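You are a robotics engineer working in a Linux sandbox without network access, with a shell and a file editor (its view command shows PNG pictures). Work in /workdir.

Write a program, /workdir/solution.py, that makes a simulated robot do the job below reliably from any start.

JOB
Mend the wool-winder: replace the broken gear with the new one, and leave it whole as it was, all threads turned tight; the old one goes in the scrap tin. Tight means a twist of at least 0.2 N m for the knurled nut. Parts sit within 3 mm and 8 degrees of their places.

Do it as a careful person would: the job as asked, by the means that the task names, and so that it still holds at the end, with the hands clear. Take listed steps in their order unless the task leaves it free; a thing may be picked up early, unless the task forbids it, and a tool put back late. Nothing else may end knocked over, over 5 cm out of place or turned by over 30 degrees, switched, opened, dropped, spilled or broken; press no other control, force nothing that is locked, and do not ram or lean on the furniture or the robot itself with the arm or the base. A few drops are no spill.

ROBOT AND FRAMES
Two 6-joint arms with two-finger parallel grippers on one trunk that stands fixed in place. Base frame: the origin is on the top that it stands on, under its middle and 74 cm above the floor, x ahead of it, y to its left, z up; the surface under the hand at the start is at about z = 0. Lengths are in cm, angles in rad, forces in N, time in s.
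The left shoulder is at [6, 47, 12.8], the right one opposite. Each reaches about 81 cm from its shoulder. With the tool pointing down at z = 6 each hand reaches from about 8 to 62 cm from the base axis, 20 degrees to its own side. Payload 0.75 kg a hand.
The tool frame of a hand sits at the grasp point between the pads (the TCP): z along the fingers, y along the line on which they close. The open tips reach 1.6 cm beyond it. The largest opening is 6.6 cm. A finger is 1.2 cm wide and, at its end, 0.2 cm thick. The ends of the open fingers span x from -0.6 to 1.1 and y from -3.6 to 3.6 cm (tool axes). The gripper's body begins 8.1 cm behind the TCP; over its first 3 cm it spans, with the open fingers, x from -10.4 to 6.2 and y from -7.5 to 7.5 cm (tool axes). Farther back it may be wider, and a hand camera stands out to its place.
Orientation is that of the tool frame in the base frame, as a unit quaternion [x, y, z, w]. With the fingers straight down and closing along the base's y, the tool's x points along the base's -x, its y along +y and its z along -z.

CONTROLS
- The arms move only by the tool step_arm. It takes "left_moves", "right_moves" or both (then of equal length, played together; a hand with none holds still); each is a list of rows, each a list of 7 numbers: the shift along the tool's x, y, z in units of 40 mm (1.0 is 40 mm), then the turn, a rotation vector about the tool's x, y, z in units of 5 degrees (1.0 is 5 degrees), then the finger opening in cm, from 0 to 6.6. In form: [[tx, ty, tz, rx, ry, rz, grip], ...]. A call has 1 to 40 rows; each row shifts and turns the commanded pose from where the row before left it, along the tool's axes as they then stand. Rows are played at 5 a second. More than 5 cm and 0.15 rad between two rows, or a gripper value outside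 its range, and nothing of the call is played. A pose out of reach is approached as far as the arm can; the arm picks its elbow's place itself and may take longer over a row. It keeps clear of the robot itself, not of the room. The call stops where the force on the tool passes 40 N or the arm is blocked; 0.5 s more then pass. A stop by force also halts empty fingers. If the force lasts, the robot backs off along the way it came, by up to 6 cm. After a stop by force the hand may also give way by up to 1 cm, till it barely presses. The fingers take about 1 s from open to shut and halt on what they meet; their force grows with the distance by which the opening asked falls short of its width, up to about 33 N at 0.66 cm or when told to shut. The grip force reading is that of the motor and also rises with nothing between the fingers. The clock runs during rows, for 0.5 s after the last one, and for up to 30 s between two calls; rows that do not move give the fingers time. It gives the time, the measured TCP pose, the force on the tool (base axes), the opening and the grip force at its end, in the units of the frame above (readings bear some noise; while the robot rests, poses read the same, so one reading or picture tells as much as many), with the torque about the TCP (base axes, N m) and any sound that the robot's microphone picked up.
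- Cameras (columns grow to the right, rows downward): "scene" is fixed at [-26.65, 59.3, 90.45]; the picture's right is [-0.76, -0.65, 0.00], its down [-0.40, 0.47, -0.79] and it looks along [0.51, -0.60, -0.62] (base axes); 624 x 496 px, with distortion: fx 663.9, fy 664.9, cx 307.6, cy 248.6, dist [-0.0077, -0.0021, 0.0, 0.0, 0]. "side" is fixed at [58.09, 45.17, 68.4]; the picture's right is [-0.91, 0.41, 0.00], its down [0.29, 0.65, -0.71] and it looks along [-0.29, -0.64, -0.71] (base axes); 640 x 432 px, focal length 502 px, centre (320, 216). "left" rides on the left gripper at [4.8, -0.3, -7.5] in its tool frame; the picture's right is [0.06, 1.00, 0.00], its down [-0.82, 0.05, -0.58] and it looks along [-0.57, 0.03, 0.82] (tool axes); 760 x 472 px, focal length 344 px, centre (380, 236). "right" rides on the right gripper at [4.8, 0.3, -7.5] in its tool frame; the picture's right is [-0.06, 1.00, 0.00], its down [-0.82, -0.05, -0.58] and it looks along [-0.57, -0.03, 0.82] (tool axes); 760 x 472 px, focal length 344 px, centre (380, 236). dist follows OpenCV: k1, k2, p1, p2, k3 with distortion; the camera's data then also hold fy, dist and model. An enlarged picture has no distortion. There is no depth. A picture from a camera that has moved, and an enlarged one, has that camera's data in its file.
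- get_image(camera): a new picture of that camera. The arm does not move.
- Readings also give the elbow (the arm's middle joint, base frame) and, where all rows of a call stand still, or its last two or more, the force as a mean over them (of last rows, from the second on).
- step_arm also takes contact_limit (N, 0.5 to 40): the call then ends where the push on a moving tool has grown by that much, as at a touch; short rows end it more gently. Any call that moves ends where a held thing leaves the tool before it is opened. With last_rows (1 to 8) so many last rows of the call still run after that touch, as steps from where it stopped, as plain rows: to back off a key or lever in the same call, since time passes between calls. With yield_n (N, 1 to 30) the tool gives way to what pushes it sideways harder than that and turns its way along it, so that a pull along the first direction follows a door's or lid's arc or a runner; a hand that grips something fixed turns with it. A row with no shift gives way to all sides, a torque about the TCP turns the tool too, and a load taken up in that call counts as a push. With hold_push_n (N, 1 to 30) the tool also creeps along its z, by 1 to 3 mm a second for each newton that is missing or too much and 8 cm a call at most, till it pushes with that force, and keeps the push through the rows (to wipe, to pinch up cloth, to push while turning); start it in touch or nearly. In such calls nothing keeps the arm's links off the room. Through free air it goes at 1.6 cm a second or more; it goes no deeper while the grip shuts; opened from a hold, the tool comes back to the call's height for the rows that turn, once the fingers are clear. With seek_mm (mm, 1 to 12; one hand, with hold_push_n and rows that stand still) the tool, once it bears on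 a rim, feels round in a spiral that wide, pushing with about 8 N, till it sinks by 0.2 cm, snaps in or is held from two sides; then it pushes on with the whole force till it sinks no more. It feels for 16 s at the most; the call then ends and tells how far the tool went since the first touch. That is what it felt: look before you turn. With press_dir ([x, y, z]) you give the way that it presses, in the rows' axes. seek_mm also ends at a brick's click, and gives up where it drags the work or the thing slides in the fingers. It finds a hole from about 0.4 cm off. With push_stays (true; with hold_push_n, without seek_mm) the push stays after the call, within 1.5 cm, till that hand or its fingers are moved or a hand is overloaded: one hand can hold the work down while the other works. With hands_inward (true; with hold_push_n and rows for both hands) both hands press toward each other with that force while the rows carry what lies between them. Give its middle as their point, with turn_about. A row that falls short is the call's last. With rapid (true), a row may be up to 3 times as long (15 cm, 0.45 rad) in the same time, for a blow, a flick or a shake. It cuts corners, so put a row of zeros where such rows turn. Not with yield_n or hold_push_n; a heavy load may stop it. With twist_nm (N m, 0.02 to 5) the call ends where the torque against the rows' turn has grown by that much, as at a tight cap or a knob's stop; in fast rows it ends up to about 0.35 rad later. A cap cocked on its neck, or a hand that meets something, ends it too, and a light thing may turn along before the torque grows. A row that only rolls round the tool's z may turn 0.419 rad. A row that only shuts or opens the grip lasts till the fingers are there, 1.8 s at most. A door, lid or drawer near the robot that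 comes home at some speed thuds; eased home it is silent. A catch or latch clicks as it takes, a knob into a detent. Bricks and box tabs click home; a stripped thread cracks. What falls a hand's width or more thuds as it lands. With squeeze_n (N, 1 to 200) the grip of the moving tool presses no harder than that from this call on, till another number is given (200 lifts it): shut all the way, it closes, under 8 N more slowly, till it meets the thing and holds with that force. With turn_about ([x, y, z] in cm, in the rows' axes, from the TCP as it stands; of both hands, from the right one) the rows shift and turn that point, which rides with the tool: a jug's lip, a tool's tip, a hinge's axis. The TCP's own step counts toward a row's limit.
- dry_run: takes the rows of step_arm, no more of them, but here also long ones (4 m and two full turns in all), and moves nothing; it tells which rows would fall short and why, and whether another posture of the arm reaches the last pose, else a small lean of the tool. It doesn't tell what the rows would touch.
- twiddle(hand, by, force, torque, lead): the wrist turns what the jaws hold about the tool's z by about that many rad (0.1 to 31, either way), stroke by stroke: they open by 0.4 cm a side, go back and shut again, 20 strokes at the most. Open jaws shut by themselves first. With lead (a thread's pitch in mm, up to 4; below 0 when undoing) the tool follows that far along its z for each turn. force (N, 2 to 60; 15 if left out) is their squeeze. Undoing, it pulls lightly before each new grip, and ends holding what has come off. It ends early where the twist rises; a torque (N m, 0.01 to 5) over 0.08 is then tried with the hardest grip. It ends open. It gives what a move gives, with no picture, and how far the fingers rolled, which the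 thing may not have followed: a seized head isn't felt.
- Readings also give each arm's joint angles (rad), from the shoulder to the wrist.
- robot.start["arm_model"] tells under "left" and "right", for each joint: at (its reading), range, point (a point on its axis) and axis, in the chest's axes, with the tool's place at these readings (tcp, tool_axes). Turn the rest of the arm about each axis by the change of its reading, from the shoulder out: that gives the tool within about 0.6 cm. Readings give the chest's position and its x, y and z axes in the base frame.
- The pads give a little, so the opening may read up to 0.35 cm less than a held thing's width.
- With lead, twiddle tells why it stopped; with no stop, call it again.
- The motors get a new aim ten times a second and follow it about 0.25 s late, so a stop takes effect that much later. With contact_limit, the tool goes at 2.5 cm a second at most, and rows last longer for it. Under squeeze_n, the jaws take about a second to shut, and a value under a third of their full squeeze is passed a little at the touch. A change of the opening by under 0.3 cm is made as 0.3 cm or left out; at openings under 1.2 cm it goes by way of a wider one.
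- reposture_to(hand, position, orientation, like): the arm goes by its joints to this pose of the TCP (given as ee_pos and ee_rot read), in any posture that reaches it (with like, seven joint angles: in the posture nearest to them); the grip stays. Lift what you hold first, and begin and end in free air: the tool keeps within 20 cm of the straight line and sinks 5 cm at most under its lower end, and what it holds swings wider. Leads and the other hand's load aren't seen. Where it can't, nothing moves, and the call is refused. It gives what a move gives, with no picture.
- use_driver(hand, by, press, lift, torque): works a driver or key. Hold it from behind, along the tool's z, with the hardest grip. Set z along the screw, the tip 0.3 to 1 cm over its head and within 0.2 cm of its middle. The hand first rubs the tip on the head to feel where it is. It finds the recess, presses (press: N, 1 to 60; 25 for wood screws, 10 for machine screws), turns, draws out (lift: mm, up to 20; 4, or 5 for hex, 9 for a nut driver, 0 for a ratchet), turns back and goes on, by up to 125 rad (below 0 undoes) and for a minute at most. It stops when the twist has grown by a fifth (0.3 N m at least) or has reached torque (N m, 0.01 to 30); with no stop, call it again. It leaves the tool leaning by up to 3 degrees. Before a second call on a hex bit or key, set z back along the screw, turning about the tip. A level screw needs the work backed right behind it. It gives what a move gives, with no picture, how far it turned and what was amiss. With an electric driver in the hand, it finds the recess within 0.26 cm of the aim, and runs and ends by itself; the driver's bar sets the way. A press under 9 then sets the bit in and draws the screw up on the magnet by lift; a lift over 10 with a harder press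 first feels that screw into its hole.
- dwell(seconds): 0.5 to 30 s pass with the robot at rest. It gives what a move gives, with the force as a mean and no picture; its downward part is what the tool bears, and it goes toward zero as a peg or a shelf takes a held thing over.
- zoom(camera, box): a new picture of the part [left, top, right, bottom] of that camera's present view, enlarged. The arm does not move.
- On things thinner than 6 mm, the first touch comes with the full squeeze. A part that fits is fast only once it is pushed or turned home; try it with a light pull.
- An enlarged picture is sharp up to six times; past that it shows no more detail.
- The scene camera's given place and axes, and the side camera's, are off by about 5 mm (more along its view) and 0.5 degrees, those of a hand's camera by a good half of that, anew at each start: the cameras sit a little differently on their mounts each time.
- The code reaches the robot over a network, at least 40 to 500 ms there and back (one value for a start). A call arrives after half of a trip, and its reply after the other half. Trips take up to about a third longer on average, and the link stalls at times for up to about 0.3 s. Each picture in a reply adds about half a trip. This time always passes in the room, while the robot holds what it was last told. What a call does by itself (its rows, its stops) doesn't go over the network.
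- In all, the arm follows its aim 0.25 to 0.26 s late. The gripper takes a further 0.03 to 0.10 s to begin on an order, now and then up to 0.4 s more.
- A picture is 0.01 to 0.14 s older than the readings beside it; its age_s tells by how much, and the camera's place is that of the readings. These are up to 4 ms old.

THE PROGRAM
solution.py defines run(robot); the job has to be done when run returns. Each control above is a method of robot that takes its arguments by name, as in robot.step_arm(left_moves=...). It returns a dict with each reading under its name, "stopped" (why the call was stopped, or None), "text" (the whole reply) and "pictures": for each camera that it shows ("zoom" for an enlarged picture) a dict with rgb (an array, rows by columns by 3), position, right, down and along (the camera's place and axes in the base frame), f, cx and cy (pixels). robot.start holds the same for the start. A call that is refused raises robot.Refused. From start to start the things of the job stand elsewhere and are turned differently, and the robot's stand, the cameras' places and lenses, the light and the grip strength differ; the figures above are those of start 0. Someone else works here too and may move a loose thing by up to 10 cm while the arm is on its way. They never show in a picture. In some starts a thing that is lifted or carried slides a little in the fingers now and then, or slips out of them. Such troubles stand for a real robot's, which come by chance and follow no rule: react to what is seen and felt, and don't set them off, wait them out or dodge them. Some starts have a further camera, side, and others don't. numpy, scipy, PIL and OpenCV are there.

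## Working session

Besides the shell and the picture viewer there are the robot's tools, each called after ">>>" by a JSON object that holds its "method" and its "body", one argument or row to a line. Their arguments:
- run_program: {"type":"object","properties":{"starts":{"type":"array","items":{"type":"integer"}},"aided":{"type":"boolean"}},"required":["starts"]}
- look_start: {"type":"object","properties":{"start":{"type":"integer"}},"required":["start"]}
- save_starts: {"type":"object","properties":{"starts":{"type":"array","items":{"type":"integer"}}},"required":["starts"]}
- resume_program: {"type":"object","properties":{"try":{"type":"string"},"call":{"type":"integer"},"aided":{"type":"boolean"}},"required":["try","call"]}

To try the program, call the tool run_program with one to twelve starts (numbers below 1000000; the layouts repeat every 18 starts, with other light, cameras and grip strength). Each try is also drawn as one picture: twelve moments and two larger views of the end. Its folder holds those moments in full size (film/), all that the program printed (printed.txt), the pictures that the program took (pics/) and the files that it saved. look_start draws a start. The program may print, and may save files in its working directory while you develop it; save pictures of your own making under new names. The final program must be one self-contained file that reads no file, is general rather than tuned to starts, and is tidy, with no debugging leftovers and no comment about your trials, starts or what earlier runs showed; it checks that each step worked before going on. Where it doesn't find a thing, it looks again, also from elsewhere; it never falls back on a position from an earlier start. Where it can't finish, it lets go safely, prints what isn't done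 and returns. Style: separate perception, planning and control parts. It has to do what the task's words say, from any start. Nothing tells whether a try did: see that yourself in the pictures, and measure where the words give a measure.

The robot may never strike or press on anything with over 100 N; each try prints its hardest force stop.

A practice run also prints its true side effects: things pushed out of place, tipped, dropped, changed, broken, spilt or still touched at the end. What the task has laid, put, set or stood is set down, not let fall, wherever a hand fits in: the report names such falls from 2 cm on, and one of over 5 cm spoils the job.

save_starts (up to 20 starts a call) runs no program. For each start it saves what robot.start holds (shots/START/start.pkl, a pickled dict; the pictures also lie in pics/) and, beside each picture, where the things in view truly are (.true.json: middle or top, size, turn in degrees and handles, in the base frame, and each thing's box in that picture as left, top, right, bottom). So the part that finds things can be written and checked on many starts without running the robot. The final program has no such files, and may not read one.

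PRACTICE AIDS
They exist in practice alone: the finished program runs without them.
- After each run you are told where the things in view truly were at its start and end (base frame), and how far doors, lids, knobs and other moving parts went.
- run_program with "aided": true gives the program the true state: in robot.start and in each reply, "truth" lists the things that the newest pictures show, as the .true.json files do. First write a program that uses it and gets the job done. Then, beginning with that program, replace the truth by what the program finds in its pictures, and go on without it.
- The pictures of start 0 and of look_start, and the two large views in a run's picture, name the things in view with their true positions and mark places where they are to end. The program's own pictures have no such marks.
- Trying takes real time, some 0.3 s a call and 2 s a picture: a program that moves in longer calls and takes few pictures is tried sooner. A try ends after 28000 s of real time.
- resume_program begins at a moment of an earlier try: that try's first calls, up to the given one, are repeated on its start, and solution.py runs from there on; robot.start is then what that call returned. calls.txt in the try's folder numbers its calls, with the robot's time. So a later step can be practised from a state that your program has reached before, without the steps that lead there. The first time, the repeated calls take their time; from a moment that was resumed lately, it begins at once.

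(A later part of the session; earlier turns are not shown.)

```bash
cd /workdir; cat dev/hooks.py dev/t.py build.sh lg.sh sub.py; cat dbg.py; cat t2.py
```

```text
import pickle as _pk, time as _t, traceback as _tb
np.set_printoptions(precision=2,suppress=True,linewidth=220)
CALLS=[0]; _LOG=open('log.txt','w'); VIEWS=[]; JOB=[None]
def log(*a): print('#%d'%CALLS[0],*a,file=_LOG,flush=True)
_call=Link.call
def _logged(self,name,**kw):
    CALLS[0]+=1; r=_call(self,name,**kw)
    extra=[l for l in r['text'].split('\n') if not any(l.startswith(k) for k in ('time:','left_','right_','chest ','left joints','right joints','taken','stops so far')) and l!=r['stopped']]
    if name not in('get_image','zoom') and (extra or r['stopped']): log('   !!',name,{k:v for k,v in kw.items() if 'moves' not in k},'|',r['stopped'],'|',' / '.join(extra))
    if r['stopped'] and 'left the tool' in r['stopped']:
        for arm in self.arms:
            if arm.load:
                log('SLIP',arm.load.name,'part at',(arm.pose@arm.hold).p,'hand',arm.pose.p)
                for cam in ('scene','side',arm.side):
                    if cam in self.robot.start['pictures']:
                        CALLS[0]+=1; self.robot.get_image(camera=cam) if 0 else _call(self,'get_image',camera=cam); W=true_base(self)
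                        log('SLIP truth',cam,[(t['centre'],W and W.inv()(t['centre']),t['tilt']) for t in truth(self,TRUE[arm.load.name])])
    return r
Link.call=_logged
TRUE={'cone':'winding cone','guide':'yarn guide','turntable':'push-on turntable','crank':'push-on crank',"crank's nut":'knurled nut',"guide's nut":'knurled nut','bridge':'bridge plate','broken gear':'broken gear','new gear':'new gear'}
def truth(link,name=None):
    T=[t for t in link.readings.get('truth',[]) if 'centre' in t]
    return T if name is None else [t for t in T if t['name']==name]
_REF={}
def true_base(link):
    T={t['name']:t for t in truth(link)}
    if 'winder base' in T:
        b=T['winder base']; c=np.array(b['centre']); k=(c[0],c[1],b['yaw'])
        if _REF.get('k')!=k:
            yaw=np.radians(b['yaw'])
            if 'large gear' in T and 'small gear' in T:
                d=np.array(T['small gear']['centre'])-T['large gear']['centre']; yaw+=np.clip(wrap(np.arctan2(d[1],d[0])-yaw),-.006,.006)
            _REF.update(k=k,W=flat(c[0],c[1],0,yaw))
        _REF['tilt']=b['tilt']
    return _REF.get('W')
def versus(link,bench,part):
    W=true_base(link); T=truth(link,TRUE.get(getattr(part,'name',''),'scrap tin' if part is bench.tin else '-'))
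    if W is None or not T: return ''
    M=bench.base.pose@W.inv(); mid=part.pose(part.middle); t=min(T,key=lambda t:np.linalg.norm(M(t['centre'])-mid))
    return 'est-true %s true_in_W %s yaw %.0f/%.0f tilt %.0f/%s'%(bench.base.pose.R.T@(mid-M(t['centre'])),W.inv()(t['centre']),np.degrees(wrap(part.pose.yaw-bench.base.pose.yaw)),np.degrees(wrap(np.radians(t['yaw'])-W.yaw)),np.degrees(part.pose.lean),t['tilt'])
_FITS=[]
_fo=fit_outline
def fit_outline(*a,**k):
    f=_fo(*a,**k); _FITS.append(f); return f
def _q():
    s=' '.join('%.2f/%d'%(f.share,f.count) for f in _FITS[:7]); _FITS.clear(); return '['+s+']'
def _wrap(cls,name,after=None,before=None):
    f=getattr(cls,name)
    def g(self,*a,**k):
        if before: before(self,*a,**k)
        n=CALLS[0]
        try: r=f(self,*a,**k)
        except Trouble as t:
            if not getattr(t,'told',0): t.told=1; log('   TROUBLE in',name,t,_q())
            raise
        if after: after(self,r,n,*a,**k)
        return r
    setattr(cls,name,g)
def _moved(b):
    k=tuple(b.base.pose.p); r=_REF.get('b')!=k; _REF['b']=k; return r
def _pp(P): return (P.p,P.R)
def _keep(self,v,n,arm):
    b=self.bench; VIEWS.append(dict(n=CALLS[0],side=arm.side,gap=arm.gap,v=[v],load=arm.load and arm.load.name,first_hold=arm.first_hold and _pp(arm.first_hold),before=_pp(v.tool),mount=_pp(arm.mount),truth=truth(self.link),given=list(self.link.readings['pictures'][arm.side]['position'])))
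    if len(VIEWS)>1: _close(VIEWS[-2])
    _snap(b)
def _snap(b):
    if VIEWS and 'v' in VIEWS[-1]:
        d=VIEWS[-1]; v=d['v'][0]; d.update(camera=_pp(v.camera),tool=_pp(v.tool),parts={k:(_pp(p.pose),p.place) for k,p in b.parts.items()},fixed={k:_pp(getattr(b,k).pose) for k in('base','board','rails','leaflet','holder','tin')})
def _close(d): d.pop('v',None)
_al=Arm.look
def _look(self):
    v=_al(self); _FITS.clear(); _keep(JOB[0].eyes,v,0,self); return v
Arm.look=_look
_wrap(Eyes,'measure_load',lambda s,r,n,arm,v:(_snap(s.bench),log('   load',_q(),'hold',arm.hold.p,'d',arm.hold.p-arm.first_hold.p,'gap',arm.gap)))
_wrap(Eyes,'fix',lambda s,r,n,arm,v:(_snap(s.bench),log('   fix',arm.side[0],_q(),arm.misreading.rest[:3],np.degrees(arm.misreading.rest[3:]),np.degrees(arm.misreading.offsets[:6]).round(1),versus(s.link,s.bench,arm.load) if arm.load else '','base %s %.1f'%(s.bench.base.pose.p[:2],np.degrees(s.bench.base.pose.yaw)) if _moved(s.bench) else '','BASE TILT %s'%_REF['tilt'] if true_base(s.link) and _REF.get('tilt') else '')))
_wrap(Eyes,'locate',lambda s,r,n,v,t,**k:(_snap(s.bench),log('   locate',getattr(t,'name','tin' if t is s.bench.tin else 'holder'),r,_q(),t.pose.p,versus(s.link,s.bench,t))))
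_wrap(Eyes,'locate_on_seat',lambda s,r,n,v,t:(_snap(s.bench),log('   on_seat',t.name,r,_q(),'h %.2f'%s.bench.height(t),versus(s.link,s.bench,t))))
_wrap(Eyes,'read_mesh',lambda s,r,n,v:log('   mesh %.1f |%.2f|'%(np.degrees(s.bench.mesh()),abs(s.bench.mesh_votes)),[(t['name'][0],t['yaw']) for t in truth(s.link) if t['name'] in('large gear','small gear','winder base')]))
_wrap(Eyes,'survey',lambda s,r,n:log('survey',s.bench.base.pose.p,np.degrees(s.bench.base.pose.yaw),'gear',s.bench.parts['new gear'].pose.p))
_wrap(Arm,'calibrate_mount',lambda s,r,n:log('mount',s.side,r,_q(),s.mount.p-s.nominal_mount.p))
_wrap(Arm,'settle',lambda s,r,n,goal,*a,**k:CALLS[0]>n and log('   settle',CALLS[0]-n,s.miss(goal)[:3],'%.1fdeg'%np.degrees(np.linalg.norm(s.miss(goal)[3:]))))
_Z={}
_wrap(Arm,'slide',lambda s,r,n,d,*a,**k:log('   slide',s.side[0],'%.2f'%d,r,CALLS[0]-n,'moved',s.pose(s.focus)-_Z['p'],'push %.0f'%s.push,'F',s.force,'gap',s.gap),lambda s,*a,**k:_Z.update(p=s.pose(s.focus)))
_wrap(Arm,'nudge',lambda s,r,n,*a,**k:abs(k.get('push',0))>4 and log('      push',s.side[0],k['push'],s.pose(s.focus)-_Z['q'],s.force),lambda s,*a,**k:_Z.update(q=s.pose(s.focus)))
_wrap(Arm,'wiggle',lambda s,r,n,*a:log('   wiggle',a,s.pose(s.focus)-_Z['p'],s.force),lambda s,*a,**k:_Z.update(p=s.pose(s.focus)))
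_wrap(Arm,'roll_to',lambda s,r,n,*a,**k:log('   roll %.2f'%s.chain.posture(s.read())[2],r,'lag %.3f'%(s.chain.posture(s.read())[2]-s.roll),'twist %.2f'%s.twist,s.force,s.gap,s.reading('grasp_force')))
_wrap(Arm,'set_grip',lambda s,r,n,g,**k:log('   grip',g,s.gap,s.reading('grasp_force'),s.force))
_wrap(Arm,'travel',lambda s,r,n,route:log('   travel',s.side[0],route[-1].p,'top %.1f'%max(p.p[2] for p in route),'miss',s.pose.p-route[-1].p,'t',s.link.readings['time']))
_wrap(Hands,'take',None,lambda s,p,m:log(' take',p.name,'from',p.place,m.arm.side,'pitch %.0f'%np.degrees(np.arccos(np.clip(-m.grasp.R[2,2],-1,1))),'->',m.target.place,m.target.pose.p))
_wrap(Hands,'put',None,lambda s,a,t:log(' put',a.load.name,t.place))
for _n in('hunt','loosen','tighten','pull_off','release','line_up','reach_for','insert','grip','lift_nut'):
    _wrap(Hands,_n,None,(lambda nm:lambda s,*a,**k:log('  '+nm))(_n) if _n in('hunt','loosen','tighten','pull_off','release') else None)
class _P(_pk.Pickler):
    def persistent_id(self,o):
        if isinstance(o,type) and globals().get(o.__name__) is o and o.__module__==Pose.__module__: return o.__name__
        if isinstance(o,Link): return '@link'
def save(job,tag=''):
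    _P(open('state_%d.pkl'%CALLS[0],'wb')).dump(job); log('== checkpoint',tag,'time',job.hands.link.readings['time'],'cpu %.0f'%_t.process_time(),'mem',__import__('resource').getrusage(0).ru_maxrss//1024); dump()
def load(robot,run,n):
    link=Link(robot)
    class U(_pk.Unpickler):
        def persistent_load(self,k): return link if k=='@link' else globals()[k]
    CALLS[0]=n; job=U(open('/workdir/runs/%s/state_%d.pkl'%(run,n),'rb')).load(); JOB[0]=job
    new=make_parts(); link.arms=list(job.arms)
    for a in job.arms: a.__dict__.setdefault('push',0.); a.__dict__.setdefault('strain',np.zeros(6))
    for a in job.arms:
        if 'error' in a.__dict__: a.misreading=Misreading(a.chain); a.misreading.learn(a.fixed_at,a.__dict__.pop('error'),True)
    for k,p in job.bench.parts.items():
        keep={a:p.__dict__[a] for a in('pose','place','fast') if a in p.__dict__}; p.__dict__.update(new[k].__dict__); p.fast=p.fast and keep['place']=='seat'; p.__dict__.update(keep)
    for k,solids in (('base',base_solids()),('tin',tin_solids()),('holder',HOLDER)):
        b=getattr(job.bench,k); b.__dict__.update(Body(solids,b.pose).__dict__)
    return job
def dump(): _pk.dump([{k:x for k,x in d.items() if k!='v'} for d in VIEWS],open('views.pkl','wb'))
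def drive(job,count=99,patience=3):
    JOB[0]=job; seen=[0]; _rec=Job.recover
    def rec(self,*a,**k):
        seen[0]+=1; log('RECOVER',a,k); save(self,'recover')
        if seen[0]>patience: raise KeyboardInterrupt
        return _rec(self,*a,**k)
    Job.recover=rec
    try:
        if CALLS[0]==0: job.insist(job.get_ready); save(job,'ready')
        while job.steps and count:
            step=job.steps[0]; log('STEP',step); job.do_next_step(); save(job,str(step)); count-=1
        if not job.steps: job.finish(); print('finished')
    except BaseException as e:
        log(_tb.format_exc()); print('ended at',job.steps[:1],repr(e))
    finally: dump(); print('calls',CALLS[0],'recoveries',seen[0])
def run(robot): drive(Job(robot),patience=10)
#!/bin/bash
cd /workdir
if [ -n "$1" ]; then cat src/[a-z]_*.py dev/hooks.py "$1" > solution.py; else cat src/[a-z]_*.py > solution.py; fi
python3 -m py_compile solution.py
#!/bin/bash
# lg.sh run from to : compact log
awk -v a=$2 -v b=$3 '{n=substr($1,2)+0} $1 ~ /^#/ && n>=a && n<=b' $(ls -d /workdir/runs/$1 /workdir/runs/$1_* 2>/dev/null | head -1)/log.txt | sed -E 's/(fix . \[[^]]*\]) \[[^]]*\] \[[^]]*\] \[[^]]*\]/\1/; s/ +/ /g; s/\[ /[/g; s/the commanded pose is now the measured one//' | cut -c1-${4:-170}
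def sub(f,a,b,n=1):
    f='/workdir/'+f; s=open(f).read(); assert s.count(a)>=1,(f,a); open(f,'w').write(s.replace(a,b) if n==0 else s.replace(a,b,n))
import glob,pickle,sys,json,time
import numpy as np, cv2
for _f in sorted(glob.glob('/workdir/src/[a-y]_*.py')): exec(compile(open(_f).read(),_f,'exec'))
from mont import mont
import os
if os.path.exists('/workdir/v/a.png'): os.remove('/workdir/v/a.png')
np.set_printoptions(precision=2,suppress=True,linewidth=160)
def overlay(view,bodies,scale=2,box=None,spacing=0.15,gamma=1.0,at=None,half=120):
    im=(255*(view.rgb/255)**gamma).astype('uint8')
    im=cv2.resize(im,None,fx=scale,fy=scale,interpolation=cv2.INTER_CUBIC)
    for k,b in enumerate(bodies):
        if not any(s.edges and s.colour for s in b.solids): continue
        P=outline(view.camera.p,[b],[x for x in bodies if x is not b],spacing)[0]; px=view.pixels(P); px=px[view.sees(px)]
        for u in (px+.5)*scale-.5:
            cv2.circle(im,(int(round(u[0])),int(round(u[1]))),1 if scale>1.4 else 0,[(255,0,255),(0,255,255),(0,0,255),(255,0,0)][k%4],-1)
    if at is not None:
        c=np.clip(view.pixels(np.array(at,float)),half,(view.width-half,view.height-half)); box=[c[0]-half,c[1]-half,c[0]+half,c[1]+half]
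    if box: im=im[int(box[1]*scale):int(box[3]*scale),int(box[0]*scale):int(box[2]*scale)]
    return im
def truth_pose(T):
    T={t['name']:t for t in T if 'centre' in t}
    a,b=np.array(T['large gear']['centre']),np.array(T['yarn guide']['centre'])
    c=T['winder base']['centre']
    return flat(c[0],c[1],0,np.arctan2(*(b-a)[1::-1]))
def old_views(run):
    D=pickle.load(open(glob.glob(f'/workdir/runs/{run}*/log.pkl')[0],'rb')); out=[]
    for d in D['views']:
        v=View(d['pic']); v.n=d['n']; v.side=d['side']; v.gap=d['gap']; v.mount=Pose(*d['mount']); v.camera=Pose(*d['camera']); v.read=Pose(*d['read']); v.note=d.get('note')
        hide_fingers(v,v.camera@v.mount.inv(),v.gap); out.append(v)
    return out
def shot(s): return pickle.load(open(f'/workdir/shots/{s}/start.pkl','rb'))
def shot_truth(s):
    T=[]
    for c in ('scene','side','left','right'):
        try: T+=json.load(open(f'/workdir/shots/{s}/pics/000_{c}.true.json'))['things']
        except FileNotFoundError: pass
    return T
def shot_layout(s):
    T=shot_truth(s); D={t['name']:t for t in T if 'centre' in t}
    tin=[t for t in T if t['name']=='scrap tin'][0]; tin=flat(*tin.get('centre',tin.get('top'))[:2],0,np.radians(tin['yaw']))
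    b=D.get('winder board'); B=flat(*b['centre'][:2],0,np.radians(b['yaw'])) if b else tin@flat(22.5,-.5,0)
    return truth_pose(T),B,tin,D

from PIL import Image
class Run:
    """views of a new-style run: R=Run('018_start12'); v,b=R.view(n)"""
    def __init__(s,run):
        s.dir=sorted(glob.glob(f'/workdir/runs/{run}*'))[0]; s.D={d['n']:d for d in pickle.load(open(s.dir+'/views.pkl','rb'))}; s.pics=[]
        for f in sorted(glob.glob(s.dir+'/pics/*_left.json')+glob.glob(s.dir+'/pics/*_right.json'),key=lambda f:int(f.split('/')[-1].split('_')[0])):
            if 'true' not in f: s.pics.append((f,json.load(open(f))))
        k=0
        for n,d in s.D.items():
            for j in range(k,len(s.pics)):
                if (np.abs(np.array(s.pics[j][1]['position'])-d['given']).max()<.011 if 'given' in d else j>=4): d['file']=s.pics[j]; k=j+1; break
    def view(s,n):
        n=max(k for k in s.D if k<=n); d=s.D[n]; f,j=d['file']; v=View(dict(j,rgb=np.array(Image.open(f[:-5]+'.png').convert('RGB'))))
        v.n=n; v.d=d; v.camera=Pose(*d['camera']); v.tool=Pose(*d['tool']); v.gap=d['gap']; hide_fingers(v,v.tool,v.gap); b=Bench(); v.screens=[]
        for k,p in d['fixed'].items(): getattr(b,k).pose=Pose(*p)
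        for k,(p,place) in d['parts'].items(): b.parts[k].pose=Pose(*p); b.parts[k].place=place
        v.load=b.parts.get(d['load']); return v,b
    def draw(s,n,scale=1,**k):
        v,b=s.view(n); im=overlay(v,b.things()+([v.load] if v.load else []),scale,**k).copy(); cv2.putText(im,str(v.n),(5,22),0,.7,(255,255,0),2); return im
def edges_img(v,bodies,others,at,half=130,scale=2,reach=2.2,behind=None):
    im=overlay(v,[],scale).copy()
    P,out,inner,outer=outline(v.camera.p,bodies,others,0.2); k=v.sees(v.pixels(P)); P,out,inner,outer=P[k],out[k],inner[k],outer[k]
    sight,px=P-v.camera.p,v.pixels(P); normal=unit((np.cross(np.cross(sight,out),sight)@v.camera.R)[:,:2]/v.f)
    off,w=find_edges(v,px,normal,inner,outer,reach)
    for p,o,ww,nn in zip(px,off,w,normal):
        cv2.circle(im,tuple(int(x) for x in (p+.5)*scale),2,(0,255,0) if ww>0 and abs(o)<1.5 else (255,255,0) if ww>0 else (255,0,0),-1)
    c=np.clip(v.pixels(np.array(at,float)),half,(v.width-half,v.height-half)); box=[c[0]-half,c[1]-half,c[0]+half,c[1]+half]
    return im[int(box[1]*scale):int(box[3]*scale),int(box[0]*scale):int(box[2]*scale)]
exec(open('dbg.py').read())
class FR:
    def __init__(s,n): s.start=shot(n)
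def sim(s,draw=None):
    W,B,tin,D=shot_layout(s); link=Link(FR(s)); arms=[Arm(link,'left'),Arm(link,'right')]; b=Bench()
    b.move(b.winder(),W@b.base.pose.inv()); b.move([b.board,b.rails,b.leaflet,b.holder,b.tin],B@b.board.pose.inv())
    g=b.parts['new gear']; g.pose=flat(*D['new gear']['centre'][:2],.9,np.radians(D['new gear']['yaw'])); g.place='board'
    out=[]; t0=time.time(); P=b.parts; reserve_room(b,arms)
    steps=[('cone','board'),('guide','holder'),('turntable','board'),('crank','board'),("crank's nut",'board'),("guide's nut",'board'),('bridge','board'),('broken gear','tin'),('new gear','seat'),('bridge','seat'),("crank's nut",'seat'),("guide's nut",'seat'),('guide','seat'),('crank','seat'),('turntable','seat'),('cone','seat')]
    for n,place in steps:
        p=P[n]
        for k in range(3):
            try: m=plan_move(b,arms,p,place)
            except Trouble as t: out.append('FAIL:'+n); break
            pitch=np.degrees(np.arccos(-m.grasp.R[2,2]))
            out.append(n[:2]+':'+m.arm.side[0]+('%d'%round(pitch) if pitch>1 else '')+('' if m.target.place==place else '*')+('' if not m.hold else '[u%.0f t%.0f]'%(W.inv()(m.hold(FINGER_END))[0],np.degrees(np.arccos(-m.hold.R[2,2])))))
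            p.fast=False; p.pose=m.target.pose; p.place=m.target.place; b.reserved.pop(p,None)
            if p.place==place: break
        if n=='broken gear' and draw is not None:
            im=np.full((400,480,3),255,'uint8')
            for k,t in enumerate(b.things()+[b.board]):
                pts=t.skin(); pts=pts if t is not b.board else B(np.array([[x,y,0] for x in np.arange(-36,37,.5) for y in(-26,26)]+[[x,y,0] for x in(-36,36) for y in np.arange(-26,27,.5)]))
                for q in pts: cv2.circle(im,(int(240-q[1]*4.5),int(330-q[0]*4.5)),1,[(200,0,0),(0,150,0),(0,0,200),(150,150,0),(0,150,150),(150,0,150)][k%6],-1)
            cv2.putText(im,str(s),(5,20),0,.7,(0,0,0)); draw.append(im[60:320])
    print(s,' '.join(out),'%.0fs'%(time.time()-t0),flush=True)
ims=[]
for s in (map(int,sys.argv[1:]) if len(sys.argv)>1 else range(18)): sim(s,ims)
mont(ims,3,'v/a.png',1)
```

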